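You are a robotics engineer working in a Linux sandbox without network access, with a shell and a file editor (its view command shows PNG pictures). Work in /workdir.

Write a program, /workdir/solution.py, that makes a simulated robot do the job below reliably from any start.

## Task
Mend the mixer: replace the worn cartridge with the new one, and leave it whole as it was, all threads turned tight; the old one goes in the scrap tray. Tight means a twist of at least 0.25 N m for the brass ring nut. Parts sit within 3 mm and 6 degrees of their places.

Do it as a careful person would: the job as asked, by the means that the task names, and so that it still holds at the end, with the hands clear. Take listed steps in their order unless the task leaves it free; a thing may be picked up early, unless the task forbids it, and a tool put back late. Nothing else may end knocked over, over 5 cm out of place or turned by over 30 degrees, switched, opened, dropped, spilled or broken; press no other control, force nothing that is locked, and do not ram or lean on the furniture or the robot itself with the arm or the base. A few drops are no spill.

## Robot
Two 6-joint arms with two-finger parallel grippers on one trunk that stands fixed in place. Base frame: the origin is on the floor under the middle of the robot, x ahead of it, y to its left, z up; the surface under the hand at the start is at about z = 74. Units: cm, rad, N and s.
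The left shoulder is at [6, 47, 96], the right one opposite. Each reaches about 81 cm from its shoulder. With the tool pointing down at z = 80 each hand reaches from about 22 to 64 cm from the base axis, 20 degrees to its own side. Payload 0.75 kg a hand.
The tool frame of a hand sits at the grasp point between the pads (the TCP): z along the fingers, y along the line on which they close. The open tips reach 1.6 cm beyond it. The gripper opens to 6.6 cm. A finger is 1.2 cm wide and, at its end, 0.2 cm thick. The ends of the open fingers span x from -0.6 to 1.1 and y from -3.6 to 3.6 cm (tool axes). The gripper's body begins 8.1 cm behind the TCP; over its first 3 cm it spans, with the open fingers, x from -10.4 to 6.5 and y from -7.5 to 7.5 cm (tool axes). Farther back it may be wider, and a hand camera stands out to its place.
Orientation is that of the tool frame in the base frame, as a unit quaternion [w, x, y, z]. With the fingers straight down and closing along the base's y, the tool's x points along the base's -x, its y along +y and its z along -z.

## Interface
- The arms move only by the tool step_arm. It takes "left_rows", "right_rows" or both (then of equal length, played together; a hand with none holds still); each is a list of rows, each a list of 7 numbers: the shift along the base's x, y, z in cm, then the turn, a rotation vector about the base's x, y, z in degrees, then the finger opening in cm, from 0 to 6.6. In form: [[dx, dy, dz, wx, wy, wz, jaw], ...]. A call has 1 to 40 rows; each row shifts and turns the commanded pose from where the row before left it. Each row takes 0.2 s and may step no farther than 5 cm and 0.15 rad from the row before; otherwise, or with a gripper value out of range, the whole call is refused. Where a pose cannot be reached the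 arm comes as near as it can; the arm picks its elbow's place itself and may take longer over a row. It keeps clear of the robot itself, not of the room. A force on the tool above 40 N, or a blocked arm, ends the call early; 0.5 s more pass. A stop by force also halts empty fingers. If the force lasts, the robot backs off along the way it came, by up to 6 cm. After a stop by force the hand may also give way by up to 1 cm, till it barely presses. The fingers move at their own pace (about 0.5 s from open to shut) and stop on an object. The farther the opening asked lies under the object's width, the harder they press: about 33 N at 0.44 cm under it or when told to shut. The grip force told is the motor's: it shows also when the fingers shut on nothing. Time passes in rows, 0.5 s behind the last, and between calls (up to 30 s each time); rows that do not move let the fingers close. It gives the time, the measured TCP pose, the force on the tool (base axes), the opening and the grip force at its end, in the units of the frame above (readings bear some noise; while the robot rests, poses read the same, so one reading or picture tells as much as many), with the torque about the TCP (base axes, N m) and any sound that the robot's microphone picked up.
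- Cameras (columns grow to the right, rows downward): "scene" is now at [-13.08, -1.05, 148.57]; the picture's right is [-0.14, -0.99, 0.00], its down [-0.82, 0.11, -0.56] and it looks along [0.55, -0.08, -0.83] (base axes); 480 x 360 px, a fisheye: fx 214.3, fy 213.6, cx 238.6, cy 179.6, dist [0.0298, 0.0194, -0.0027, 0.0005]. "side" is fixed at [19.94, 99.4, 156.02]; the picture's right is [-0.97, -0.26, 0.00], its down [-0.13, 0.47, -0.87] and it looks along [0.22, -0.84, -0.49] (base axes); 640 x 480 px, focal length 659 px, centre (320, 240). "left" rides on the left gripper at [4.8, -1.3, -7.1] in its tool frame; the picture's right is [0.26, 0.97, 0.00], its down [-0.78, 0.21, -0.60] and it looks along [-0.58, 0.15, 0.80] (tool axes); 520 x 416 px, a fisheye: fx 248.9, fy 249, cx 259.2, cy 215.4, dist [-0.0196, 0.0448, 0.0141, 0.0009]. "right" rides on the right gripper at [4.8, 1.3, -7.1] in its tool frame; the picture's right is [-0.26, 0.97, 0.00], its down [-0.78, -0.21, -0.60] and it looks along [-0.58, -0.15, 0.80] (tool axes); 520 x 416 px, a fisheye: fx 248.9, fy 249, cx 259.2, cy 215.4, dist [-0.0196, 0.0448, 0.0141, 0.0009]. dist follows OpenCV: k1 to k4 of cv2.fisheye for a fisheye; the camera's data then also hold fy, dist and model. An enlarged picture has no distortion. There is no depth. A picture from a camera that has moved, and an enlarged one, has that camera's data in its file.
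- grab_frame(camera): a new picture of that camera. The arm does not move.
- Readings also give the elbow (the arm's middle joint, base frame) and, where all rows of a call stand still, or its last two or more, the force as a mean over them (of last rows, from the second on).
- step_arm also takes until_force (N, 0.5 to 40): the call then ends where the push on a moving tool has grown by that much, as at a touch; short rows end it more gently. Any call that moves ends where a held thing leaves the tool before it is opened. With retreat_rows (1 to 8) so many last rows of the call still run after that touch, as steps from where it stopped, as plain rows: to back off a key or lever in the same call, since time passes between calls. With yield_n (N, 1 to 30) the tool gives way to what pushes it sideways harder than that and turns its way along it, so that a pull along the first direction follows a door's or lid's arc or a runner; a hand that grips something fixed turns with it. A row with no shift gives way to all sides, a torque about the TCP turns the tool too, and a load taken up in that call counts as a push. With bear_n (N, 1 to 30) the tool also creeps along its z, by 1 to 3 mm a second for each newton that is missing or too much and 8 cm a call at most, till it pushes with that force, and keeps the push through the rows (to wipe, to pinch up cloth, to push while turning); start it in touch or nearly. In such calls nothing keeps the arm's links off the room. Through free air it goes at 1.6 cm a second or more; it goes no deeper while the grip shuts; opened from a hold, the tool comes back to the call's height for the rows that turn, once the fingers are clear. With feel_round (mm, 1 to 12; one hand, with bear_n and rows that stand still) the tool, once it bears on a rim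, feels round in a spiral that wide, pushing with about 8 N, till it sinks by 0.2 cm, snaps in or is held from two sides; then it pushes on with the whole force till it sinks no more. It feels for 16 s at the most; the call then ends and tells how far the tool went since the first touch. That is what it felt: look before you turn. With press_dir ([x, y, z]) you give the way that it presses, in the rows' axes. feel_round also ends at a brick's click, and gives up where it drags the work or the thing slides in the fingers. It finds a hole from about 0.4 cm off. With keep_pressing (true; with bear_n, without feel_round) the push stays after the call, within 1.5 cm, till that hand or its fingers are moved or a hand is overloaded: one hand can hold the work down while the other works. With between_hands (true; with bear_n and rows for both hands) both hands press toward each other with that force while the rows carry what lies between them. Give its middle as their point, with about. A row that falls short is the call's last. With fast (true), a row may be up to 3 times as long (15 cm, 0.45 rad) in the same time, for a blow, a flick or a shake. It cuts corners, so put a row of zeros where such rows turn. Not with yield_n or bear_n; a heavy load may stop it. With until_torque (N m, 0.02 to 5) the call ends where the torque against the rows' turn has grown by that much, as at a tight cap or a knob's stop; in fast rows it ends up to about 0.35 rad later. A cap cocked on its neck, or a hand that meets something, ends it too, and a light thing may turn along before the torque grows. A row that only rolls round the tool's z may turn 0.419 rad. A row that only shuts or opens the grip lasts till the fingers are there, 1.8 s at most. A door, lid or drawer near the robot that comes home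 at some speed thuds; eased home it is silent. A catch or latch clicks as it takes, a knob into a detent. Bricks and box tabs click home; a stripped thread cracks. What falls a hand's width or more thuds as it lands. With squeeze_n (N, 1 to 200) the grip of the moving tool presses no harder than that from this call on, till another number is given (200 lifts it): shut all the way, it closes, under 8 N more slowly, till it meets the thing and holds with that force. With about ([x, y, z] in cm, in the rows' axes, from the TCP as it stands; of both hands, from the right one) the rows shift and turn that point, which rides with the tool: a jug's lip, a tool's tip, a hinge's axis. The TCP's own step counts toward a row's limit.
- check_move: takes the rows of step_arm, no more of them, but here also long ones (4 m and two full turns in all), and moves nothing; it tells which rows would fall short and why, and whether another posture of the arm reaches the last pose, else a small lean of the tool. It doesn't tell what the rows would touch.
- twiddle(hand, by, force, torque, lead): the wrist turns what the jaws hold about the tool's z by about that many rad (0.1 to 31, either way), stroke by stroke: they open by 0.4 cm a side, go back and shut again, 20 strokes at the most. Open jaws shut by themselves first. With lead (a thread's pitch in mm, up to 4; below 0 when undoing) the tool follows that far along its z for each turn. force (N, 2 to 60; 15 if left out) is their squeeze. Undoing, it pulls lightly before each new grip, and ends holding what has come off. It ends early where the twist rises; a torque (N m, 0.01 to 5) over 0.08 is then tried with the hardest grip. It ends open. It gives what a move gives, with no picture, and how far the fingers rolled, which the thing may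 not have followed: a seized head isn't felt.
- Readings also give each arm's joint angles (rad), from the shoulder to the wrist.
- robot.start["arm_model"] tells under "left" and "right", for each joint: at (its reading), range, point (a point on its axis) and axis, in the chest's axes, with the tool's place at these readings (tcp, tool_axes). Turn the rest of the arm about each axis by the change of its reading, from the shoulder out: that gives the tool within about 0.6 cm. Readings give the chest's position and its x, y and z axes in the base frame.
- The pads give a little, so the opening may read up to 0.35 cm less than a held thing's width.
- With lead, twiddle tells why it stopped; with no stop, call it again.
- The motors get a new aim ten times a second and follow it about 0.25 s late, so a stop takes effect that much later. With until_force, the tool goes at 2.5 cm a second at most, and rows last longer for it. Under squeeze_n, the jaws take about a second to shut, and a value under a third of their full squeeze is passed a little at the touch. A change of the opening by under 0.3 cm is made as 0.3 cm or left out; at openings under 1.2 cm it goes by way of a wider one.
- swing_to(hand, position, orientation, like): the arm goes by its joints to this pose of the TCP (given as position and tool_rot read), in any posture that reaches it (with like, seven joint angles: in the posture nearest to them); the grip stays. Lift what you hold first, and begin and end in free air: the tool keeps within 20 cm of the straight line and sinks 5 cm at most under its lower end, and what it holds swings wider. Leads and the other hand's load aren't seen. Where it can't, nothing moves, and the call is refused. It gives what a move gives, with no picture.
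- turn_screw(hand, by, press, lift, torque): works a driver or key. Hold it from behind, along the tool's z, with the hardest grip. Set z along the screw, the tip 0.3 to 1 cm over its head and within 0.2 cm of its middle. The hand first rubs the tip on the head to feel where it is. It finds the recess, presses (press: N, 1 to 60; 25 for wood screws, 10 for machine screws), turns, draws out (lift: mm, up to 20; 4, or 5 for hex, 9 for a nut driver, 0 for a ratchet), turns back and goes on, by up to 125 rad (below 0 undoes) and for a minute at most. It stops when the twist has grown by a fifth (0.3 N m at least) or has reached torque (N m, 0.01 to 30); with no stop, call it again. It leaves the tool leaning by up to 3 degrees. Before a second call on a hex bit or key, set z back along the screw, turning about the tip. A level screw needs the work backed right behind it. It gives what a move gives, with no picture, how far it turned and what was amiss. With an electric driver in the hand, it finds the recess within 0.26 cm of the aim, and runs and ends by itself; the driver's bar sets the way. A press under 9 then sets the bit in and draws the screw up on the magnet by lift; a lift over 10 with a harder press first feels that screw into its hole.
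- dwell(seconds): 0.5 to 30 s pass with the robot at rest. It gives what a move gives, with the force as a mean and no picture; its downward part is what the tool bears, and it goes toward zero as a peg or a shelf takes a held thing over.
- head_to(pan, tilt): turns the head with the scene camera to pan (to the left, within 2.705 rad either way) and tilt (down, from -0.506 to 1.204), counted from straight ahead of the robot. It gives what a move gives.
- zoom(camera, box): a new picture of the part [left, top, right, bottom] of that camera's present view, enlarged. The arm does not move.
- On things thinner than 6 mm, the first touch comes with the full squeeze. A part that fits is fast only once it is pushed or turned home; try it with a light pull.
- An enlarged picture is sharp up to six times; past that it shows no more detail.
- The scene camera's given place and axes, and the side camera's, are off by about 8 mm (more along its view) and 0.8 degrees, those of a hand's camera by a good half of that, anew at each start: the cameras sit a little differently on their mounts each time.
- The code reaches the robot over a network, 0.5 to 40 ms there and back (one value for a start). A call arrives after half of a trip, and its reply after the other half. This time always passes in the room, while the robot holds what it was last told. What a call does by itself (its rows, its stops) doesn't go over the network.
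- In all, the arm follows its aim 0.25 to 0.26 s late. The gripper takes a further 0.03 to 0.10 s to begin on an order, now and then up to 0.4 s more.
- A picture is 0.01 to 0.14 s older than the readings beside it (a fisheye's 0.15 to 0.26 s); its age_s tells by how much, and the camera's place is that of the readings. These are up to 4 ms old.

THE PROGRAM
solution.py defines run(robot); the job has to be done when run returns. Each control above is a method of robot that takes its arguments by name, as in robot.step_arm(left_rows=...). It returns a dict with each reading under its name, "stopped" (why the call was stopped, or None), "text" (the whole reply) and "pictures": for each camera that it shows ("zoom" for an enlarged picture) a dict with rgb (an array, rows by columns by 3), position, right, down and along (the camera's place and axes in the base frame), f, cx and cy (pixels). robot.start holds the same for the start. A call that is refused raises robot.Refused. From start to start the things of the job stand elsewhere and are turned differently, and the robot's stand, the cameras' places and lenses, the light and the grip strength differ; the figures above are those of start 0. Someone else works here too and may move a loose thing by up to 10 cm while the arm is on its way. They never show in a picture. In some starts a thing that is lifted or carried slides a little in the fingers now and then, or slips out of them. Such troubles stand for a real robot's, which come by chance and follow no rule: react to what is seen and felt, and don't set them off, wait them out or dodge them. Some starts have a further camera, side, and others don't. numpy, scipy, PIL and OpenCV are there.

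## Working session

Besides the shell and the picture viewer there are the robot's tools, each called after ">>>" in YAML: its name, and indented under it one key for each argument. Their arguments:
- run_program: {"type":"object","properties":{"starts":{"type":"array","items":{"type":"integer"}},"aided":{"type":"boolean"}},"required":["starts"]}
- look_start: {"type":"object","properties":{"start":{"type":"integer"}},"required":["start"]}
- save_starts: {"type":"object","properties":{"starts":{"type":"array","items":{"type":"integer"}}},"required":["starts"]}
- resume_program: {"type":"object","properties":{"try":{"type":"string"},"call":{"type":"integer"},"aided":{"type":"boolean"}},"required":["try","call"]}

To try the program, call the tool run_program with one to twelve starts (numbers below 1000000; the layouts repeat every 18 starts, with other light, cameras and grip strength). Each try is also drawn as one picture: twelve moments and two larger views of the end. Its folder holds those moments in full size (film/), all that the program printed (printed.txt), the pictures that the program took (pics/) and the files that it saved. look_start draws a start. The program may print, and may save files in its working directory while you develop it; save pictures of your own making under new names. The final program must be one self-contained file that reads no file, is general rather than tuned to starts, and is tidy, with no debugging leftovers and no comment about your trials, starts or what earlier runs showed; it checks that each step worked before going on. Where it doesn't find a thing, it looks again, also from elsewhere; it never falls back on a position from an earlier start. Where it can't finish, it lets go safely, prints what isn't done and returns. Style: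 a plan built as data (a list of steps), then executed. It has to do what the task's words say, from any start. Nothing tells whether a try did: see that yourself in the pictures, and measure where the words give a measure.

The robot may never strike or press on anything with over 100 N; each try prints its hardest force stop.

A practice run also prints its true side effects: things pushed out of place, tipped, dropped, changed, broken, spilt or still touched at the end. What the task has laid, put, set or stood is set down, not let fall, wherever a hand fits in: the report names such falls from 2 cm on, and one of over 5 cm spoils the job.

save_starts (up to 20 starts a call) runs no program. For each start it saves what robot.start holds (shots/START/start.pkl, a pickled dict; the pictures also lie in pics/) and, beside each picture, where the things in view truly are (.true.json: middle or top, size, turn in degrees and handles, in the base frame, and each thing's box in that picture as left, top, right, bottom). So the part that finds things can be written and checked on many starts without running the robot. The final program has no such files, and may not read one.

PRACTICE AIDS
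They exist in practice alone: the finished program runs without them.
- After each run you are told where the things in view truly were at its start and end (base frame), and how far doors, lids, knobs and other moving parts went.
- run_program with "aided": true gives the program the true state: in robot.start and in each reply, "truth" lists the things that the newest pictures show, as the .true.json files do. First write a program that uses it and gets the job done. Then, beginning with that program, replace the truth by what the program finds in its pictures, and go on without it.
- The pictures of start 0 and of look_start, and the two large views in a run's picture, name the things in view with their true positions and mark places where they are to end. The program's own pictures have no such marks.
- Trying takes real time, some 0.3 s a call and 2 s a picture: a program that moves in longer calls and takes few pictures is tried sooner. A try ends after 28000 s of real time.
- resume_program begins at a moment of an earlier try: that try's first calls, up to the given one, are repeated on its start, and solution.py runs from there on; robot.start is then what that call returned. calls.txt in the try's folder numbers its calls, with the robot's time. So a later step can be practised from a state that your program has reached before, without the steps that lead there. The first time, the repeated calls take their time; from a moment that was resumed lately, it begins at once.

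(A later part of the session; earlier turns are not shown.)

```bash
cd /workdir && cat src/cc_find.py src/d_arm.py
```

```text
# ---------------------------------------------------------------- finding things by their colour

class Chart:
    """A picture laid flat on a level plane, as a square of cells."""

    def __init__(self, view, middle, half, cell):
        steps, self.cell = np.arange(-half, half + cell / 2, cell), cell
        self.points = np.stack(np.meshgrid(steps, steps, [0.0], indexing="ij"), -1)[:, :, 0] + middle
        pixels = view.project(self.points)
        self.seen, self.log = view.shows(pixels), view.sample(view.log, pixels)

    def disc(self, outer, inner=-1.0):
        steps = np.arange(-int(outer / self.cell), int(outer / self.cell) + 1) * self.cell
        off = np.hypot(*np.meshgrid(steps, steps))
        return ((off <= outer) & (off >= inner)).astype(np.uint8)

    def mean(self, tint, outer, inner=-1.0):
        """A tint's mean over a disc or ring round each cell; not a number where little of that is seen."""
        kernel, seen = self.disc(outer, inner).astype(np.float32), self.seen.astype(np.float32)
        total, share = (cv2.filter2D(a, -1, kernel / kernel.sum()) for a in (self.log @ tint * seen, seen))
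        return np.where(share > 0.45, total / np.maximum(share, 0.45), np.nan)

    def peaks(self, merit, least, apart, count):
        merit, found = np.nan_to_num(merit, nan=-9), []
        while len(found) < count and merit.max() > least:
            at = np.unravel_index(merit.argmax(), merit.shape)
            found.append((merit[at], self.points[at]))
            merit[norm(self.points - self.points[at], axis=-1) < apart] = -9
        return found

    def patches(self, mask, thinnest):
        """The joined areas of a mask, without what is thinner than so many cm; the largest first."""
        mask = cv2.morphologyEx((mask & self.seen).astype(np.uint8), cv2.MORPH_OPEN, self.disc(thinnest / 2))
        count, labels = cv2.connectedComponents(mask)
        return sorted((labels == k for k in range(1, count)), key=lambda patch: -patch.sum())


def lever_guesses(view, middle, half):
    """Poses of a lever standing at the height of middle, by its red and its blue dot."""
    chart = Chart(view, middle + UP * DOTS[0, 2], half, 0.1)
    dull = np.nanpercentile(chart.mean(LIGHT, 1.0), 70) - chart.mean(LIGHT, 0.9, 0.45)
    red, blue = (np.minimum(chart.mean(tint, 0.25) - chart.mean(tint, 0.9, 0.45), dull + 0.1) for tint in (RED, BLUE))
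    pairs = [(one * other, a, b) for one, a in chart.peaks(red, 0.12, 0.7, 25)
             for other, b in chart.peaks(np.where(abs(norm(chart.points - a, axis=-1) - 1.42) < 0.3, blue, 0), 0.12, 1, 1)]
    return [upright((a + b) / 2 - UP * DOTS[0, 2], np.degrees(np.arctan2(*(b - a)[1::-1])) - 90)
            for _, a, b in sorted(pairs, key=lambda pair: -pair[0])[:3]]


def guesses(view, part, middle, half):
    """Poses on the table at which a part's colours show, within half cm of middle."""
    if part is LEVER:
        return lever_guesses(view, middle, half)
    tint, least, most, height, outer, inner = part.patch
    chart = Chart(view, middle + UP * height, half, max(outer / 12, half / 100, 0.2))
    merit = chart.mean(tint, outer, inner)
    if np.isnan(merit).all():
        return []
    merit = np.minimum(merit - np.nanmedian(merit), np.fmin(merit - chart.mean(tint, outer + 4, outer + 1.5) + 0.1, 9))
    return [upright(at - UP * height) for level, at in chart.peaks(merit, least, 2 * outer + 1, 10) if level < most]


def closer(camera, view, part, rough):
    """A part's fit in an enlarged picture, after a rough one in the view."""
    pose = view.pose @ rough.pose
    close = camera.enlarge(apply(pose, np.vstack(part.skin(0.7))))
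    guess, cov = inv(close.pose) @ pose, 6 * rough.cov + spread(0.04, (0.4, 0.4, 4 if part.period else 0.1))
    return close, fit(close, guess, cov, part.shape)


def lugs_sorted_out(view, found):
    """A cartridge's fit or the one a quarter turn on, whichever has the lugs right."""
    def merit(one):
        return one.score + 5 * np.mean(view.sample(view.log, view.pixels(apply(one.pose, LUGS))[None]) @ BLUE)
    cov, turned = spread(0.05, 1.0), found.pose @ spin(90)
    return max((Fit(view, pose, pose, cov, NEW.shape) for pose in (found.pose, turned)), key=merit)


def stood(view, pose):
    """A pose in the camera's axes, slid along the line of sight and set upright on the table."""
    return upright(view.on_plane(view.pixels(pose[:3, 3]), TABLE), heading(view.pose @ pose))


def nearest_border(view, start, way, swing, stretch, tint):
    """The nearest long straight edge on the table at which a tint jumps, going from a point roughly a given way.

    It is looked for within stretch to the sides. The result stands on it, with x pointing on.
    """
    out, found = np.arange(5, 46, 0.3), []
    grid = np.stack(np.meshgrid(out, np.arange(*stretch), [0.0], indexing="ij"), -1)[:, :, 0]
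    for angle in way + np.arange(-swing, swing + 0.1, 1.0):
        pixels = view.project(apply(upright(start, angle), grid))
        values = view.sample(view.log, pixels) @ tint
        jump = (values[4:] - values[:-4]) * view.shows(pixels[2:-2])
        level = np.percentile(np.lib.stride_tricks.sliding_window_view(jump, 26, axis=1), 25, axis=-1).max(1)
        found += [(out[k + 2], np.clip(jump[k], 0, 2).mean(), angle) for k in np.flatnonzero(level > 1)]
    if not found:
        return None
    off, _, angle = max((one for one in found if one[0] < min(found)[0] + 2), key=lambda one: one[1])
    return upright(start, angle) @ shift(off)


class Head:
    """The scene camera, turned to the table."""

    def __init__(self, robot):
        self.robot = robot
        robot.head_to(pan=0, tilt=0.95)
        robot.dwell(seconds=0.6)
        self.wide = View(robot.grab_frame(camera="scene")["pictures"]["scene"])

    def enlarge(self, points):
        return View(self.robot.zoom(camera="scene", box=self.wide.box(points, 60))["pictures"]["zoom"])

    def look(self, middle, half):
        return self.enlarge(middle + half * np.array([[x, y, 0] for x in (-1, 1) for y in (-1, 0, 1)]))


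# ---------------------------------------------------------------- the arms

JOINTS = [0, 1, 3, 4, 5, 6]
PLAY = np.radians([0.4, 1.9, 0.6, 0.4, 0.6, 0.4])      # each joint's dead band from friction
OPEN = 6.6
PAD = 0.25                                             # the pads' middle, along the tool's x


class Arm:
    """One arm, moved by the true pose of its tool.

    The joints' zero errors, the base's error and the camera's seat are learnt from pictures (a Kalman filter).
    """

    def __init__(self, robot, name):
        start, self.robot, self.name = robot.start, robot, name
        model, chest = start["arm_model"][name], np.array(start["chest position"])
        chest = frame(squared_up(start["chest axes"]), chest)
        self.zero, self.limits = np.array(model["at"])[JOINTS], np.array(model["range"])[JOINTS]
        self.points = apply(chest, np.array(model["point"])[JOINTS])
        self.axes = unit(np.array(model["axis"])[JOINTS]) @ chest[:3, :3].T
        self.tool = chest @ frame(squared_up(model["tool_axes"]), model["tcp"])
        self.note(start)
        self.seat = inv(self.read) @ View(start["pictures"][name]).told
        self.aim, self.slack, self.jaw, self.stirred = self.read, PLAY / 2, OPEN, False
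        self.held, self.hold, self.strain, self.wide = None, None, 0.0, None
        self.side = np.sign(self.points[0, 1])
        self.parking = upright((27, 44 * self.side, 106)) @ DOWN
        self.anchor, self.errors, self.learnt_at = np.eye(4), np.zeros(18), self.joints
        self.cov = np.diag(np.r_[np.radians([2.5, 2, 2.5, 5, 3.5, 4]) ** 2,
                                 np.diag(spread((1.2, 1.2, 0.5), (0.2, 0.2, 2.0))), np.diag(spread(0.55, 0.35))])

    # -- kinematics

    def forward(self, joints):
        pose, points, axes = np.eye(4), [], []
        for angle, point, axis in zip(joints - self.zero, self.points, self.axes):
            points.append(apply(pose, point))
            axes.append(pose[:3, :3] @ axis)
            rot = turn(axis * angle)
            pose = pose @ frame(rot, point - rot @ point)
        pose, axes = pose @ self.tool, np.array(axes)
        return pose, np.r_[np.cross(axes, pose[:3, 3] - np.array(points)).T, axes.T]

    def inverse(self, goal, joints):
        """Joint angles for a pose, near the given ones; None if there are none."""
        for _ in range(60):
            pose, rates = self.forward(joints)
            miss = np.r_[goal[:3, 3] - pose[:3, 3], turn_of(goal[:3, :3] @ pose[:3, :3].T)]
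            if abs(miss).max() < 1e-5:
                return joints
            step = np.linalg.lstsq(rates, miss, rcond=1e-7)[0]
            joints = joints + step * min(1.0, 0.35 / abs(step).max())
            joints[2] = max(joints[2], 0.05)
        return None

    def base(self, errors):
        return self.anchor @ twist(errors[6:12]) @ inv(self.anchor)

    def true_pose(self, joints, errors=None):
        errors = self.errors if errors is None else errors
        return self.base(errors) @ self.forward(joints + errors[:6])[0]

    def joints_for(self, pose, near=None):
        joints = self.inverse(inv(self.base(self.errors)) @ pose, (self.joints if near is None else near) + self.errors[:6])
        return None if joints is None else joints - self.errors[:6]

    def wrist(self, poses):
        """Where the wrist is from the shoulder, for poses of the tool."""
        wrist = inv(self.tool) @ np.r_[self.points[4], 1]
        return (inv(self.base(self.errors)) @ poses @ wrist)[..., :3] - self.points[1]

    def spare(self, poses):
        """How many cm farther the arm could reach, with the elbow still bent and the shoulder off its stop."""
        wrist, (upper, fore) = self.wrist(poses), np.diff(self.points[[1, 2, 4]], axis=0)
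        stretched = self.wrist(self.base(self.errors) @ self.forward(np.radians([0, 0, 26, 0, 0, 0]))[0])
        slope = np.arcsin(unit(upper)[2]) + self.zero[1] - self.limits[1, 1] + np.radians(4)
        out, up = norm(wrist[..., :2], axis=-1) - norm(upper) * np.cos(slope), wrist[..., 2] - norm(upper) * np.sin(slope)
        return np.minimum(norm(stretched) - norm(wrist, axis=-1), np.where(up < 0, norm(fore) - np.hypot(out, up), 9))

    def bearing(self, poses):
        wrist = self.wrist(poses)
        return np.degrees(np.arctan2(wrist[..., 1], wrist[..., 0]))

    def askew(self, poses):
        """The hand's turn about the vertical, from the middle of the wrist's range."""
        return wrap(heading(poses @ DOWN) - self.bearing(poses))

    def facing(self, at, askew=0.0, tilt=0.0):
        """The tool at a point, tilted away from the shoulder and then turned."""
        return upright(at, self.bearing(upright(at) @ DOWN) + askew) @ pitch(-tilt) @ DOWN

    def within_reach(self, pose):
        for _ in range(80):
            if self.spare(pose) > 0:
                break
            pose = shift(*-0.5 * unit(self.wrist(pose)[:2])) @ pose
        return pose

    def eye(self, errors=None):
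        """The camera's pose in the tool's axes."""
        return self.seat @ twist((self.errors if errors is None else errors)[12:])

    @property
    def pose(self):
        return self.true_pose(self.joints)

    def note(self, reply):
        self.reply = reply
        w, x, y, z = reply[self.name + "_tool_rot"]
        self.read = frame(Rotation.from_quat([x, y, z, w]).as_matrix(), reply[self.name + "_position"])
        self.joints = self.joints_at(self.read, np.array(reply[self.name + "_joint angles"])[JOINTS])
        self.gap, self.grip_force = reply[self.name + "_finger_gap"], reply[self.name + "_gripper_force"]
        self.force = np.array(reply[self.name + "_ft_force"])
        self.torque = np.array(reply[self.name + "_wrist_torque"])

    def joints_at(self, read, rough):
        joints = self.inverse(read, rough)
        return rough if joints is None or abs(joints - rough).max() > 0.03 else joints

    # -- learning from pictures

    def rates(self, pose_of):
        """How a pose that depends on the errors moves with them, as a twist in its own axes."""
        back = inv(pose_of(self.errors))
        return np.array([untwist(back @ pose_of(self.errors + step)) for step in 1e-5 * np.eye(18)]).T * 1e5

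    def learn(self, pose_of, found, loose=spread(0.015, 0.06)):
        """Take in a fit of something whose pose in the camera's axes is pose_of(errors), give or take loose."""
        noise, before = inv(found.info + inv(spread(30.0, 200.0))) + loose, self.errors
        for _ in range(3):
            rates = self.rates(pose_of)
            gain = self.cov @ rates.T @ inv(rates @ self.cov @ rates.T + noise)
            miss = untwist(inv(pose_of(self.errors)) @ found.pose) + rates @ (self.errors - before)
            self.errors = before + gain @ miss
        kept = np.eye(18) - gain @ rates
        self.cov = kept @ self.cov @ kept.T + gain @ noise @ gain.T

    def rest(self):
        for _ in range(4):
            before = self.read
            self.note(self.robot.dwell(seconds=0.6))
            if norm((self.read - before)[:3, 3]) < 0.035:
                break
        self.stirred = False

    def look(self):
        """A picture from the hand, once that is at rest."""
        if self.stirred:
            self.rest()
        self.wide = self.placed(View(self.robot.grab_frame(camera=self.name)["pictures"][self.name]))
        moved = abs(self.wide.joints - self.learnt_at)[:5].sum()
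        self.cov[:6, :6] += np.diag(np.radians([0.1, 0.2, 0.25, 0.3, 0.3, 0.3]) ** 2) * (0.03 + min(moved, 1.0))
        self.learnt_at = self.wide.joints
        return self.wide

    def enlarge(self, points):
        view = View(self.robot.zoom(camera=self.name, box=self.wide.box(points, 80))["pictures"]["zoom"])
        return self.placed(view, inv(self.wide.told) @ view.told, self.wide.joints)

    def placed(self, view, swivel=np.eye(4), joints=None):
        """The view with its true pose, and with the fingers left out."""
        view.joints = self.joints_at(view.told @ inv(self.seat), self.joints) if joints is None else joints
        view.swivel, view.hidden = swivel, view.rim
        view.pose = self.camera(view, self.errors)
        for hull in finger_hulls(self.gap):
            view.hide(apply(inv(self.eye() @ swivel), hull), 3)
        return view

    def camera(self, view, errors):
        return self.true_pose(view.joints, errors) @ self.eye(errors) @ view.swivel

    def learn_seat(self, view):
        """Learn from the fingers how the camera sits on the hand."""
        def pose_of(errors):
            return inv(self.eye(errors))
        rates, view.hidden = self.rates(pose_of), view.rim
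        found = fit(view, pose_of(self.errors), rates @ self.cov @ rates.T + spread(0.02, 0.05), finger_shape(self.gap))
        if found.share > 0.55:
            self.learn(pose_of, found)
        self.placed(view)
        return found.share > 0.55

    def doubt(self, view, pose):
        """The covariance of a known pose as the camera sees it."""
        rates = self.rates(lambda errors: inv(self.camera(view, errors)) @ pose)
        return 2 * rates @ self.cov @ rates.T

    def learn_place(self, view, mixer, shape, dots=None):
        """Learn from the mixer where the hand is; dots are the pixels of the lever's dots."""
        guess, cov = inv(view.pose) @ mixer, self.doubt(view, mixer) + spread(0.04, 0.15)
        if dots is not None:
            guess, cov = pinned(view, guess, cov, DOTS + UP * LEVER.home, dots, 1.0)
        found = fit(view, guess, cov, shape)
        good = found.score > 25 and found.share > 0.35
        if good:
            self.learn(lambda errors: inv(self.camera(view, errors)) @ mixer, found)
            view.pose = self.camera(view, self.errors)
        return good

    def learn_level(self, view, found):
        """Learn from a thing that stands on the table how high the hand is and how it leans."""
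        pose = stood(view, found.pose)
        self.learn(lambda errors: inv(self.camera(view, errors)) @ pose, found, spread((20, 20, 0.1), (0.6, 0.6, 90)))
        view.pose = self.camera(view, self.errors)

    def measure_hold(self, view):
        """See where the held part sits in the fingers."""
        part, play = self.held, spread((0.25, 0.25, 0.25), (3, 3, 5 if self.held.period else 0.1))
        self.placed(view)
        rough = fit(view, inv(self.eye()) @ self.hold, carry(play, shift(z=part.grip)), part.shape)
        close, found = closer(self, view, part, rough)
        if found.share < 0.3:
            raise Trouble("the %s is not seen in the hand as it should be" % part.name)
        self.hold = self.eye() @ close.swivel @ found.pose

    # -- moving

    def play(self, rows, **options):
        """One step_arm call; the aim and the slack in the joints are kept track of."""
        before, aim = self.joints, self.aim
        rows = [[float(v) for v in row] for row in rows]
        reply = self.robot.step_arm(**{self.name + "_rows": rows}, **options)
        self.note(reply)
        self.jaw, self.stirred = rows[-1][6], True
        halted = reply["stopped"] or "out of reach" in reply["text"]
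        if halted:
            self.aim, self.slack, self.strain = self.read, PLAY / 2, 0.0
        if self.held and self.gap < self.held.width - 0.7:
            part, self.held = self.held, None
            raise Lost(part)
        if halted and options:
            return reply
        if halted:
            raise Trouble("the %s arm was stopped: %s" % (self.name, reply["stopped"] or "out of reach"))
        for row in rows:
            self.aim = frame(turn(np.radians(row[3:6])) @ self.aim[:3, :3], self.aim[:3, 3] + row[:3])
        old, new = self.inverse(aim, before), self.inverse(self.aim, self.joints)
        if old is not None and new is not None:
            self.slack = np.clip(self.slack + new - old - (self.joints - before), 0, PLAY)
        return reply

    def rows_to(self, aims, pace, jaw=None, last=None):
        rows, last = [], self.aim if last is None else last
        for aim in aims:
            step, swing = aim[:3, 3] - last[:3, 3], np.degrees(turn_of(aim[:3, :3] @ last[:3, :3].T))
            count = int(max(norm(step) / pace, norm(swing) / 8.4)) + 1
            rows += [[*step / count, *swing / count, self.jaw if jaw is None else jaw]] * count
            last = aim
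        return rows

    def aim_for(self, joints, way):
        """The aim that brings the joints to these angles, coming the given way."""
        lag = self.inverse(self.aim, self.joints)
        lag = np.zeros(6) if lag is None else lag - self.joints
        wanted = np.where(way > 0, PLAY, 0)
        return self.forward(joints + lag + (wanted - self.slack) * np.clip(abs(way) / 0.0015 - 0.4, 0, 0.9))[0]

    def joints_along(self, poses):
        path = [self.joints]
        for pose in poses:
            path.append(self.joints_for(pose, path[-1]))
            if path[-1] is None:
                raise Trouble("a pose is out of the %s arm's reach" % self.name)
        return path

    def go(self, *poses, pace=2.5, jaw=None):
        """Move through true poses, along straight lines."""
        path = self.joints_along(between([self.pose, *poses], 0.9 * max(pace, 2.5)))
        rows = self.rows_to([self.aim_for(b, b - a) for a, b in zip(path, path[1:])], pace, jaw)
        self.strain = 0.0
        for first in range(0, len(rows), 40):
            self.play(rows[first:first + 40])

    def settle(self, pose, tip=0.0, within=0.04, tries=7):
        """Bring the tool finely down to a true pose; tip is how far along the tool the point lies that counts.

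        The joints stick and slip at a crawl, so the same brisk way down is repeated with a better aim.
        """
        _, goal, top = self.joints_along([pose, shift(z=2.6) @ pose])
        way = np.copysign(np.maximum(abs(goal - top), 1.6 * PLAY), goal - top)
        way[1:3] = abs(way[1:3])        # shoulder and elbow both come from above
        self.go(self.true_pose(goal - way))
        aim = self.inverse(self.aim_for(goal, way), goal)
        for done in range(tries):
            top, end = self.forward(aim - way - np.copysign(PLAY, way))[0], self.forward(aim)[0]
            self.play(self.rows_to([top], 1.5) + [[0] * 6 + [self.jaw]] + self.rows_to([end], 0.9, last=top))
            if self.is_at(pose, tip, within):
                return
            aim = aim + (goal - self.joints) * (0.9 if done < 2 else 0.6)

    def is_at(self, pose, tip, within):
        miss = (self.pose - pose) @ [0, 0, tip, 1]
        return norm(miss[:2]) < within and abs(miss[2]) < 0.25 and apart(self.pose, pose)[1] < 0.4 + 8 * within

    def lower(self, cm):
        """Go straight on down; what the tool falls short of that is kept as strain."""
        before, aim, count = self.pose, self.inverse(self.aim, self.joints), int(abs(cm) / 0.6) + 1
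        now, *path = self.joints_along(shift(z=-cm * k / count) @ before for k in range(1, count + 1))
        reply = self.play(self.rows_to([self.forward(aim + joints - now)[0] for joints in path], 5))
        self.strain += cm - (before - self.pose)[2, 3]
        return reply

    def lower_to(self, pose, beyond=0.0):
        return self.lower((self.pose - pose)[2, 3] - self.strain + beyond)

    def ease(self):
        if self.strain > 0.3:
            self.lower(-self.strain)

    def roll(self, degrees, pace=8, **options):
        """Turn the downward tool about the pads' middle, counter-clockwise as seen from above."""
        count = int(abs(degrees) / pace) + 1
        aims = [self.aim @ shift(PAD) @ spin(-degrees * k / count) @ shift(-PAD) for k in range(1, count + 1)]
        return self.play(self.rows_to(aims, 5), **options)

    def roll_round(self, centre, askew):
        """Roll the open hand to a turn, with the pads' middle at centre.

        Rolling shakes the joints loose, so that the hand sinks; the aim makes up for that.
        """
        for swing in (0, 35, 35, 35):
            if swing:
                self.roll(-np.sign(askew) * swing)
            self.roll(askew - self.askew(self.pose))
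            miss = centre - apply(self.pose, (PAD, 0, 0))
            self.play([[*0.8 * miss, 0, 0, 0, self.jaw]])
            if norm(miss[:2]) < 0.25 and abs(miss[2]) < 0.4:
                return

    def grip(self, jaw):
        if jaw > 0:
            self.held = None
        self.play([[0] * 6 + [jaw]] * 2)

    def shut_on(self, part):
        self.grip(0)
        if not -0.45 < self.gap - part.width < 0.25:
            raise Trouble("the fingers did not close on the %s" % part.name)
```

```bash
cd /workdir && cat src/e_bench.py
```

```text
# ---------------------------------------------------------------- the table, and room on it

LIFT = 3.0              # the open hand waits so far over a grip
LEAFLET_LEAN = 0.5      # cm back for each cm up
TILTS = (0, 15, 28)     # a tilted hand reaches farther
TILT_COST = 0.07


def hand_boxes(jaw, part=None, hold=None):
    """Opposite corners of boxes round the hand and what it holds, in the tool's axes."""
    boxes = [((2.0, -4.5, -10.0), (7.0, 4.5, -5.2)), ((-10.4, -7.5, -20.0), (7.5, 7.5, -8.1))]
    for back, front, thick, low, high in ((-1.0, 1.4, 1.1, -0.5, 1.6), (-2.0, 2.4, 2.4, -3.0, -0.5), (-3.5, 3.2, 3.2, -8.1, -3.0)):
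        boxes += [((back, y, low), (front, y + thick, high)) for y in (jaw / 2, -jaw / 2 - thick)]
    for points in part.skin(0.1) if part else []:
        boxes.append((apply(hold, points).min(0), apply(hold, points).max(0)))
    return np.array(boxes)


def opening(part):
    return min(part.width + 2.1, OPEN)


def grip_on(part, tilt=0.0):
    """The tool's pose in the axes of the part that it takes."""
    return shift(z=part.grip - 0.8) @ pitch(-tilt) @ DOWN @ shift(x=-PAD, z=-0.8)


def poses_at(spots, yaws):
    """Upright poses, by spot and yaw."""
    poses = np.tile([spin(yaw) for yaw in yaws], (len(spots), 1, 1, 1))
    poses[..., :3, 3] = np.array(spots)[:, None]
    return poses


class Bench:
    """Where the things are, and where a hand fits in."""

    def __init__(self, mixer, borders, leaflet):
        self.mixer, self.borders, self.leaflet = mixer, borders, leaflet
        self.seated = {part: part.home for part in (WORN, NUT, DOME, LEVER)}
        self.places = {}

    def pose(self, part):
        return self.mixer @ shift(z=self.seated[part]) if part in self.seated else self.places[part]

    def forget(self, part):
        self.seated.pop(part, None)
        self.places.pop(part, None)

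    def inland(self, spots):
        """How far points lie from the table's edges."""
        return np.min([-apply(inv(border), spots)[..., 0] for border in self.borders], axis=0)

    def obstacles(self, but=None):
        things = [(part, self.pose(part)) for part in (*self.seated, *self.places) if part is not but]
        return np.vstack([apply(pose, np.vstack(part.skin(0.1))) for part, pose in [(MIXER, self.mixer), *things]])

    def room(self, tools, boxes, but=None, table=False):
        """For poses of the tool, the least distance from boxes that ride with it to anything else."""
        points, least = self.obstacles(but), []
        corners = np.array([[x, y, z, 1] for box in boxes for x in box[:, 0] for y in box[:, 1] for z in box[:, 2]])
        planes = [np.r_[UP, -TABLE] if table else [0, 0, 0, 9]]
        if self.leaflet is not None:
            planes.append(unit(np.array([-1, 0, LEAFLET_LEAN, 0])) @ inv(self.leaflet))
        for tool in tools:
            local = (points - tool[:3, 3]) @ tool[:3, :3]
            local = local[((local > corners.min(0)[:3] - 4) & (local < corners.max(0)[:3] + 4)).all(1)]
            outside = np.maximum(np.maximum(boxes[:, :1] - local, local - boxes[:, 1:]), 0)
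            least.append(min(np.sqrt((outside ** 2).sum(-1).min(initial=16)), (planes @ tool @ corners.T).min()))
        return np.array(least)

    def merits(self, arm, tools, boxes, but, margin=0.0):
        """How well poses of the tool suit an arm; minus infinity where they don't, or not by a margin in cm."""
        askew, merit = abs(arm.askew(tools)), np.full(tools.shape[:-2], -np.inf)
        spare = np.minimum(arm.spare(tools), arm.spare(shift(z=LIFT + 2.6) @ tools))
        tilted = tools[..., 2, 2].max() > -0.985
        usable = (spare > margin) & (askew < (35 if tilted else 125))
        room = np.min([self.room(shift(z=up) @ tools[usable], boxes, but) for up in ((0, 2.5, 5) if tilted else [0])], axis=0)
        merit[usable] = np.where(room > 0.5 + margin, 1.5 * np.minimum(room, 2.3), -np.inf)
        return merit + 0.4 * np.minimum(spare, 2.5) - 0.006 * askew

    def best_grip(self, arm, part, tilts):
        """The best pose of the tool to take a part in, and its tilt; None if there is none."""
        pose = self.pose(part)
        yaws = heading(pose) + np.array([0, 180]) if part is LEVER else np.arange(0, 360, 15)
        boxes, options = hand_boxes(opening(part))[:2 if part in self.seated else None], []
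        for tilt in tilts:
            tools = poses_at([pose[:3, 3]], yaws)[0] @ grip_on(part, tilt)
            there = [distance < 9 and angle < 6 for distance, angle in (apart(arm.pose, tool) for tool in tools)]
            merit = self.merits(arm, tools, boxes, part) - TILT_COST * tilt + np.array(there)
            options.append((merit.max(), tools[merit.argmax()], tilt))
        merit, *best = max(options, key=lambda option: option[0])
        return best if merit > -np.inf else None

    def setting_merits(self, arm, part, grip, spots, pull=0.0):
        """The best pose to set a part down in at each spot, and its merit; pull draws it to the arm's own side."""
        poses = poses_at(spots, np.arange(0, 360, 15))
        merit = self.merits(arm, poses @ grip, hand_boxes(opening(part), part, inv(grip)), part, 0.4)
        merit += pull * arm.side * (poses @ np.r_[part.skin()[-1].mean(0), 1])[..., 1]
        return poses[np.arange(len(spots)), merit.argmax(1)], merit.max(1)

    def best_spot(self, arm, part, grip, taker=None, tilts=(0,)):
        """The merit and pose of the best place on the table for a part held with a grip, where the taker can get it."""
        steps, radius = np.arange(-32, 32.1, 1.2), part.bars[0][2]
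        spots = self.mixer[:3, 3] + [[x, y, 0] for x in steps for y in steps if 10 < np.hypot(x, y) < 32]
        inland = self.inland(spots) - radius
        free = norm(spots[:, None, :2] - self.obstacles(part)[:, :2], axis=-1).min(1) - radius
        keep = (inland > 1.4) & (free > 1.2)
        poses, merit = self.setting_merits(arm, part, grip, spots[keep], 0.0 if taker else 0.13)
        merit += (0.8 * np.minimum(inland, 3.5) + 0.5 * np.minimum(free, 3.5))[keep]
        if taker:
            merit += np.max([self.setting_merits(taker, part, grip_on(part, tilt), spots[keep])[1] - TILT_COST * tilt
                             for tilt in tilts], axis=0)
        return merit.max(), poses[merit.argmax()]

    def tray_spot(self, arm, grip):
        """A pose in the tray for the worn cartridge, held with a grip; None if there is none."""
        offsets = np.array([[x, y, TRAY_FLOOR] for x in (-2, -1, 0, 1, 2) for y in (-1.2, 0, 1.2)])
        tray = self.places.pop(TRAY)
        poses, merit = self.setting_merits(arm, WORN, grip, apply(tray, offsets))
        self.places[TRAY] = tray
        merit = merit - 0.4 * norm(offsets[:, :2], axis=1)
        return poses[merit.argmax()] if np.isfinite(merit).any() else None

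    def route(self, arm, goal, jaw):
        """Poses to go through to a goal, no higher than it takes to keep clear."""
        start, boxes = arm.pose, hand_boxes(arm.gap if arm.held else jaw, arm.held, arm.hold)
        swing = arm.askew(goal) + arm.bearing(goal) - arm.askew(start) - arm.bearing(start)
        ends, options = self.room([start, goal], boxes, table=True).min(), []
        for height in np.arange(max(start[2, 3], goal[2, 3]) - 6, 112, 2.0):
            a, b = (pose if pose[2, 3] > height else arm.within_reach(shift(z=height - pose[2, 3]) @ pose)
                    for pose in (start, goal))
            stops = [a, arm.within_reach(frame((spin(swing / 2) @ start)[:3, :3], (a + b)[:3, 3] / 2)), b, goal]
            room = self.room(between([start, *stops], 1.5), boxes, table=True)
            if room.min() >= min(0.8, ends - 0.2):
                options.append(((np.maximum(3.5 - room, 0) ** 2).sum() + 0.2 * height, stops))
                if room.min() > 3.5:
                    break
        if not options:
            raise Trouble("the %s arm finds no free way" % arm.name)
        return min(options, key=lambda option: option[0])[1]
```

```bash
cd /workdir && cat src/f_job.py
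```

```text
# ---------------------------------------------------------------- the job

STROKE = 90             # the wrist turns the nut from so many degrees on one side to as many on the other
TIGHT = 0.55            # N m as read; the reading holds some friction
AREAS = [((47, -20), 26), ((47, 0), 26), ((47, 20), 26)]      # middles and half widths of what lies within reach


def fitting_tilts(part):
    """A part that has to be turned to the mixer is held with the fingers straight down."""
    return TILTS[:1 if part.period else 2]


class Job:
    def __init__(self, robot):
        self.robot, self.arms = robot, [Arm(robot, name) for name in ("right", "left")]
        self.head = self.bench = self.main = None

    # -- getting about

    def park(self, arm):
        if apart(arm.pose, arm.parking)[0] > 5:
            arm.go(*(self.bench.route(arm, arm.parking, arm.jaw) if self.bench else [arm.parking]), pace=2.5 if arm.held else 4)

    def travel(self, arm, goal, jaw=OPEN):
        for other in self.arms:
            if other is not arm:
                self.park(other)
        arm.go(*self.bench.route(arm, goal, jaw), pace=2.0 if arm.held else 3.0, jaw=None if arm.held else jaw)

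    def rise(self, arm, cm, pace=1.0):
        arm.go(arm.within_reach(shift(z=cm) @ arm.pose), pace=pace)

    def let_go(self, arm, jaw=OPEN):
        arm.ease()
        arm.grip(jaw)
        self.rise(arm, LIFT + 1)

    # -- looking

    def survey(self):
        """Find the mixer and the table's edges."""
        for arm in self.arms:
            self.park(arm)
        self.head = Head(self.robot)
        mixer = self.find_mixer()
        at, view = mixer[:3, 3], self.head.look(np.array([46, 0, TABLE]), 42)
        front = nearest_border(view, at, 180, 4, (-35, 35), -LIGHT / 0.2)
        if front is None:
            raise Trouble("the table's edge is not seen")
        sides = [nearest_border(view, at, way, 4, (-15, 15), -LIGHT / 0.2) for way in (-90, 90)]
        leaflet = nearest_border(view, at + [-3, 25, 0], 0, 24, (-25, 25), BLUE / 0.09)
        self.bench = Bench(mixer, [edge for edge in (front, *sides, leaflet) if edge is not None], leaflet)
        self.arms.sort(key=lambda arm: norm(arm.points[1] - at))
        self.main = self.arms[0]

    def find_mixer(self):
        shape = mixer_shape({part: part.home for part in (WORN, NUT, DOME, LEVER)})
        for middle, half in AREAS:
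            view = self.head.look(np.array([*middle, TABLE + 8]), half)
            for lever in lever_guesses(view, np.array([*middle, TABLE + LEVER.home]), half):
                guess, cov = inv(view.pose) @ lever @ shift(z=-LEVER.home), spread((2, 2, 0.8), (0.8, 0.8, 8))
                dots = view.project(apply(lever, DOTS))
                found = fit(view, *pinned(view, guess, cov, DOTS + UP * LEVER.home, dots, 1.0), shape)
                if found.share > 0.45:
                    return stood(view, found.pose)
        raise Trouble("the mixer is not seen")

    def calibrate(self):
        """Let each hand learn its true place from a few views of the mixer."""
        mixer, shape = self.bench.mixer, mixer_shape(self.bench.seated)
        for arm in self.arms[::-1]:
            arm.anchor, good = mixer, 0
            tilt, turns = (0, (0, 55, -55, 25, -25, 90)) if arm is self.main else (25, (0, 25, -25, 10, -10, 35))
            for askew in turns:
                self.travel(arm, arm.within_reach(arm.facing(apply(mixer, (0, 0, 24 if good else 27)), askew, tilt)))
                view = arm.look()
                if arm.learn_seat(view):
                    levers = [] if good else lever_guesses(view, apply(mixer, UP * LEVER.home), 10)
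                    options = [view.project(apply(lever, DOTS)) for lever in levers] + [None]
                    good += any(arm.learn_place(view, mixer, shape, dots) for dots in options)
                if good == 3:
                    break
            else:
                raise Trouble("the %s hand's camera does not see the mixer" % arm.name)

    def sight_mixer(self, arm, doubtful=None):
        view = arm.look()
        if arm.held:
            view.hide_part(arm.held, arm.pose @ arm.hold)
        if not arm.learn_place(view, self.bench.mixer, mixer_shape(self.bench.seated, doubtful)):
            raise Trouble("the mixer does not look as it should")
        return view

    def sight(self, camera, part, middle=None, half=14):
        """Look for a part on the table, round middle or its last place. True if it is found."""
        last = self.bench.places.get(part)
        middle, hand = last[:3, 3] if middle is None else middle, camera is not self.head
        view = camera.look() if hand else camera.look(middle, half)
        for thing in (MIXER, *self.bench.seated):
            view.hide_part(thing, self.bench.mixer if thing is MIXER else self.bench.pose(thing))
        if hand and camera.held:
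            view.hide_part(camera.held, camera.pose @ camera.hold)
        options = [guess for guess in guesses(view, part, middle, half) if self.bench.inland(guess[:3, 3]) > -1][:4]
        if last is not None:
            options.sort(key=lambda guess: apart(guess, last)[0])
            options.insert(sum(apart(guess, last)[0] < 2.5 for guess in options), last)
        cov = spread((0.7, 0.7, 0.4), (1.5, 1.5, 15 if part.period else 0.1))
        for guess in options:
            rough = max((fit(view, inv(view.pose) @ guess @ spin(yaw), cov, part.shape) for yaw in part.yaws),
                        key=lambda one: one.score)
            if rough.share < 0.25 or rough.score < 10:
                continue
            close, found = closer(camera, view, part, rough)
            if found.share < 0.3:
                continue
            if hand and part is NEW:
                found = lugs_sorted_out(close, found)
            if hand and part is not TRAY:
                camera.learn_level(close, found)
            self.bench.places[part] = stood(close, found.pose)
            return True
        return False

    def search(self, part):
        """Look for a part all over the table: with the head, then with the hands."""
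        self.bench.forget(part)
        for arm in self.arms:
            self.park(arm)
        if any(self.sight(self.head, part, np.array([*middle, TABLE]), half) for middle, half in AREAS):
            return
        for arm in self.arms:
            for far, side in ((35, 0), (50, 0), (50, -12), (35, 14)):
                at = np.array([far, side * arm.side, TABLE])
                self.travel(arm, arm.within_reach(arm.facing(at + 26 * UP)))
                if self.sight(arm, part, at, 22):
                    return
        raise Trouble("the %s is not seen" % part.name)

    def locate(self, part):
        if part not in self.bench.places and part not in self.bench.seated:
            self.search(part)

    # -- taking and setting down

    def reach_for(self, arm, part, tilts=(0,)):
        """Bring the open fingers round a part, in the mixer or on the table."""
        seen = False
        for _ in range(7):
            grip = self.bench.best_grip(arm, part, tilts)
            if grip is None:
                raise Trouble("the %s hand cannot get at the %s" % (arm.name, part.name))
            ready = shift(z=LIFT) @ grip[0]
            if seen and arm.is_at(ready, 0, 0.15):
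                return arm.lower_to(grip[0])
            distance, angle = apart(arm.pose, ready)
            if seen and distance < 5 and angle < 10:
                arm.settle(ready, within=0.08)
            else:
                jaw = OPEN if part in self.bench.seated else opening(part)
                self.travel(arm, arm.within_reach(shift(z=2.6) @ ready), jaw)
            seen = self.sight_mixer(arm) if part in self.bench.seated else self.sight(arm, part)
            if not seen:
                self.search(part)
        raise Trouble("the hand does not come to rest over the %s" % part.name)

    def take(self, arm, part, tilts=(0,)):
        self.reach_for(arm, part, tilts)
        arm.shut_on(part)
        arm.held, arm.hold = part, inv(arm.pose) @ self.bench.pose(part)

    def pick_up(self, arm, part, tilts=(0,)):
        self.take(arm, part, tilts)
        self.bench.forget(part)
        self.rise(arm, 3.5)
        arm.measure_hold(arm.look())

    def clear_of_mixer(self, part):
        """The pose of a part that hangs clear over the mixer's axis."""
        top = max(apply(self.bench.mixer, MIXER.skin()[1])[:, 2].max() - TABLE,
                  *(z + thing.skin()[-1][:, 2].max() for thing, z in self.bench.seated.items() if thing is not part), 0)
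        return self.bench.mixer @ shift(z=top + 2)

    def take_out(self, part, tilts=(0,)):
        """Draw a part straight up out of the mixer."""
        arm = self.main
        if part is NUT:
            self.unscrew()
        self.take(arm, part, tilts)
        self.bench.forget(part)
        self.rise(arm, (self.clear_of_mixer(part) - arm.pose @ arm.hold)[2, 3], pace=0.5)
        arm.measure_hold(arm.look())

    def set_down(self, arm, pose):
        """Stand the held part in a pose on the table or in the tray."""
        part = arm.held
        self.travel(arm, shift(z=3.2) @ pose @ inv(arm.hold))
        arm.measure_hold(arm.look())
        tool = pose @ inv(arm.hold)
        arm.settle(shift(z=0.8) @ tool, tip=part.grip, within=0.25, tries=3)
        arm.lower_to(tool, 0.1)
        while arm.strain < 0.25 and (tool - arm.pose)[2, 3] < 0.6:
            arm.lower(0.25)
        self.bench.places[part] = upright([*(arm.pose @ arm.hold)[:2, 3], TABLE], heading(pose))
        self.let_go(arm, opening(part))

    def set_aside(self, arm, taker=None, tilts=(0,)):
        part = arm.held
        merit, pose = self.bench.best_spot(arm, part, inv(arm.hold), taker, tilts)
        if merit == -np.inf:
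            raise Trouble("there is no room on the table for the %s" % part.name)
        self.set_down(arm, pose)
        if not self.sight(arm, part):
            self.search(part)

    def fetch(self, taker, part, tilts):
        """Get a part into the taker's hand, by way of the table if the taker cannot have it as it is."""
        for arm in self.arms:
            if arm.held is part:
                self.set_aside(arm, taker, tilts)
        self.locate(part)
        if self.bench.best_grip(taker, part, tilts) is None:
            for tilt, arm in ((tilt, arm) for tilt in TILTS for arm in self.arms):
                if (self.bench.best_grip(arm, part, [tilt]) is not None
                        and self.bench.best_spot(arm, part, grip_on(part, tilt), taker, tilts)[0] > -np.inf):
                    self.pick_up(arm, part, [tilt])
                    self.set_aside(arm, taker, tilts)
                    break
        self.pick_up(taker, part, tilts)

    # -- the nut

    def grip_nut(self, askew):
        self.main.grip(OPEN)
        self.main.roll_round(apply(self.bench.pose(NUT), UP * NUT.grip), askew)
        self.main.shut_on(NUT)

    def leave_nut(self):
        self.main.grip(OPEN)
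        self.rise(self.main, LIFT + 1)

    def unscrew(self):
        """Undo the nut till it has risen out of its thread and then follows a light pull."""
        arm, seated = self.main, self.bench.seated
        self.reach_for(arm, NUT)
        for _ in range(14):
            self.grip_nut(-STROKE)
            arm.roll(2 * STROKE)
            seated[NUT] = min(seated[NUT] + PITCH * 2 * STROKE / 360, NUT.home + THREAD + 0.1)
            if seated[NUT] > NUT.home + THREAD + 0.05 and self.comes_up():
                seated[NUT] = NUT.home + THREAD
                return self.leave_nut()
        raise Trouble("the ring nut does not come off")

    def comes_up(self):
        arm, start = self.main, self.main.pose
        self.rise(arm, 0.8)
        risen = (arm.pose - start)[2, 3]
        arm.go(start)
        return risen > 0.35

    def screw_home(self):
        arm, seated = self.main, self.bench.seated
        self.reach_for(arm, NUT)
        for stroke in range(12):
            self.grip_nut(STROKE)
            push = 0.8 if stroke < 2 else 0.0
            arm.lower(push)
            if arm.roll(-2 * STROKE, 6, until_torque=0.3)["stopped"]:
                if self.tighten():
                    seated[NUT] = NUT.home
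                    return self.leave_nut()
            else:
                arm.lower(-push)
                seated[NUT] = max(seated[NUT] - PITCH * 2 * STROKE / 360, NUT.home)
        raise Trouble("the ring nut does not come tight")

    def tighten(self):
        arm = self.main
        for _ in range(20):
            arm.roll(-1.5)
            if arm.torque[2] > TIGHT:
                return True
        return False

    # -- fitting

    def enter(self, part):
        """Lead the held part onto the mixer till it has passed where they meet. Gives the tool's pose for home."""
        arm = self.main
        yaws = np.arange(0, 360, part.period or 10)
        yaw = min(yaws, key=lambda yaw: abs(arm.askew(self.bench.mixer @ spin(yaw) @ inv(arm.hold))))
        self.travel(arm, arm.within_reach(self.clear_of_mixer(part) @ spin(yaw) @ inv(arm.hold)))
        for _ in range(10):
            arm.measure_hold(self.sight_mixer(arm))
            home = self.bench.mixer @ shift(z=part.home) @ spin(yaw) @ inv(arm.hold)
            ready = shift(z=part.meets + 0.45) @ home
            if not arm.is_at(ready, part.grip, part.play):
                arm.settle(ready, part.grip, 0.7 * part.play)
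                continue
            arm.lower_to(shift(z=part.meets) @ home, 0.7)
            if (arm.pose - home)[2, 3] < part.meets - 0.3:
                return home
            arm.ease()
            self.rise(arm, 1.5)
        raise Trouble("the %s does not go onto the mixer" % part.name)

    def push_in(self, home):
        """Lower the cartridge to its seat, feeling for the notches if the lugs miss them."""
        arm = self.main
        arm.lower_to(home, 0.3)
        for degrees in (3, -6, 9, -12, 6):
            if (arm.pose - home)[2, 3] < 0.22:
                return
            arm.roll(degrees, 1.5)
        if (arm.pose - home)[2, 3] > 0.22:
            raise Trouble("the cartridge's lugs do not go into the notches")

    def snap_on(self, home):
        arm = self.main
        reply = arm.lower_to(home, 0.3)
        while "snap" not in reply["text"]:
            if arm.force[2] > 34 or arm.strain > 3.5 or (home - arm.pose)[2, 3] > 0.6:
                raise Trouble("the %s does not snap home" % arm.held.name)
            reply = arm.lower(0.4)

    def check_seat(self, part):
        arm, home = self.main, self.bench.mixer @ shift(z=part.home)
        view = self.sight_mixer(arm, part)
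        rough = fit(view, inv(view.pose) @ home, spread((0.06, 0.06, 0.3), (1, 1, 4 if part.period else 0.1)), part.shape)
        close, found = closer(arm, view, part, rough)
        off = inv(home) @ close.pose @ found.pose
        if found.share < 0.3 or norm(off[:3, 3]) > 0.25 or abs(heading(off)) > 5:
            raise Trouble("the %s does not sit in its place" % part.name)

    # -- the plan's steps

    def take_off(self, part):
        def merit(tilt):
            return self.bench.best_spot(self.main, part, grip_on(part, tilt))[0] - TILT_COST * tilt
        if part in self.bench.seated:
            self.take_out(part, [max(fitting_tilts(part), key=merit)])
        if self.main.held is part:
            self.set_aside(self.main)
        self.locate(part)

    def scrap(self, part):
        if part in self.bench.seated:
            self.take_out(part)
        self.locate(TRAY)
        arm = next((arm for arm in self.arms if arm.held is part), None)
        if arm is None or self.bench.tray_spot(arm, inv(arm.hold)) is None:
            able = {arm: [tilt for tilt in TILTS if self.bench.tray_spot(arm, grip_on(part, tilt)) is not None]
                    for arm in self.arms}
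            arm = min(self.arms, key=lambda arm: min(able[arm], default=90))
            if not able[arm]:
                raise Trouble("no hand reaches the scrap tray")
            self.fetch(arm, part, able[arm])
        for _ in range(4):
            pose = self.bench.tray_spot(arm, inv(arm.hold))
            if pose is None:
                raise Trouble("the %s hand does not reach the scrap tray" % arm.name)
            tray = self.bench.places[TRAY]
            self.travel(arm, arm.within_reach(shift(z=6) @ pose @ inv(arm.hold)))
            if not self.sight(arm, TRAY):
                self.search(TRAY)
            elif apart(tray, self.bench.places[TRAY])[0] < 0.7:
                return self.set_down(arm, pose)
        raise Trouble("the scrap tray does not stay in one place")

    def put_on(self, part):
        arm = self.main
        if part in self.bench.seated:
            self.take_out(part)
        if arm.held is not part:
            self.fetch(arm, part, fitting_tilts(part))
        home = self.enter(part)
        if part is NEW:
            self.push_in(home)
        elif part is NUT:
            arm.lower_to(shift(z=THREAD) @ home, 0.2)
        else:
            self.snap_on(home)
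        self.bench.seated[part] = part.home + THREAD * (part is NUT)
        self.let_go(arm)
        if part is NUT:
            self.screw_home()
        self.check_seat(part)

    def withdraw(self):
        for arm in self.arms:
            if arm.held:
                self.set_aside(arm)
            self.park(arm)

    def recover(self):
        """After a step has failed: take the hands straight up, out of whatever they are at."""
        for arm in self.arms:
            if self.bench and apart(arm.pose, arm.parking)[0] > 5:
                arm.ease()
                if not arm.held:
                    arm.grip(OPEN)
                self.rise(arm, 5)


PLAN = [
    ("find the mixer", Job.survey),
    ("find the new cartridge", Job.locate, NEW),
    ("find the scrap tray", Job.locate, TRAY),
    ("calibrate the hands", Job.calibrate),
    ("take the lever off", Job.take_off, LEVER),
    ("take the dome cover off", Job.take_off, DOME),
    ("take the ring nut off", Job.take_off, NUT),
    ("put the worn cartridge in the scrap tray", Job.scrap, WORN),
    ("put the new cartridge in", Job.put_on, NEW),
    ("screw the ring nut on", Job.put_on, NUT),
    ("press the dome cover on", Job.put_on, DOME),
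    ("press the lever on", Job.put_on, LEVER),
    ("take the hands away", Job.withdraw),
]
TRIES = 4


def attempt(job, name, step, *things):
    for _ in range(TRIES):
        try:
            step(job, *things)
            return True
        except (Trouble, job.robot.Refused) as trouble:
            print("%s: %s" % (name, trouble))
        try:
            job.recover()
        except (Trouble, job.robot.Refused) as trouble:
            print("backing off: %s" % trouble)
    return False


def run(robot):
    job = Job(robot)
    for done, step in enumerate(PLAN):
        if not attempt(job, *step):
            attempt(job, *PLAN[-1])
            print("Not done:", "; ".join(name for name, *_ in PLAN[done:-1] or PLAN[-1:]))
            return
    print("The mixer is mended.")
```

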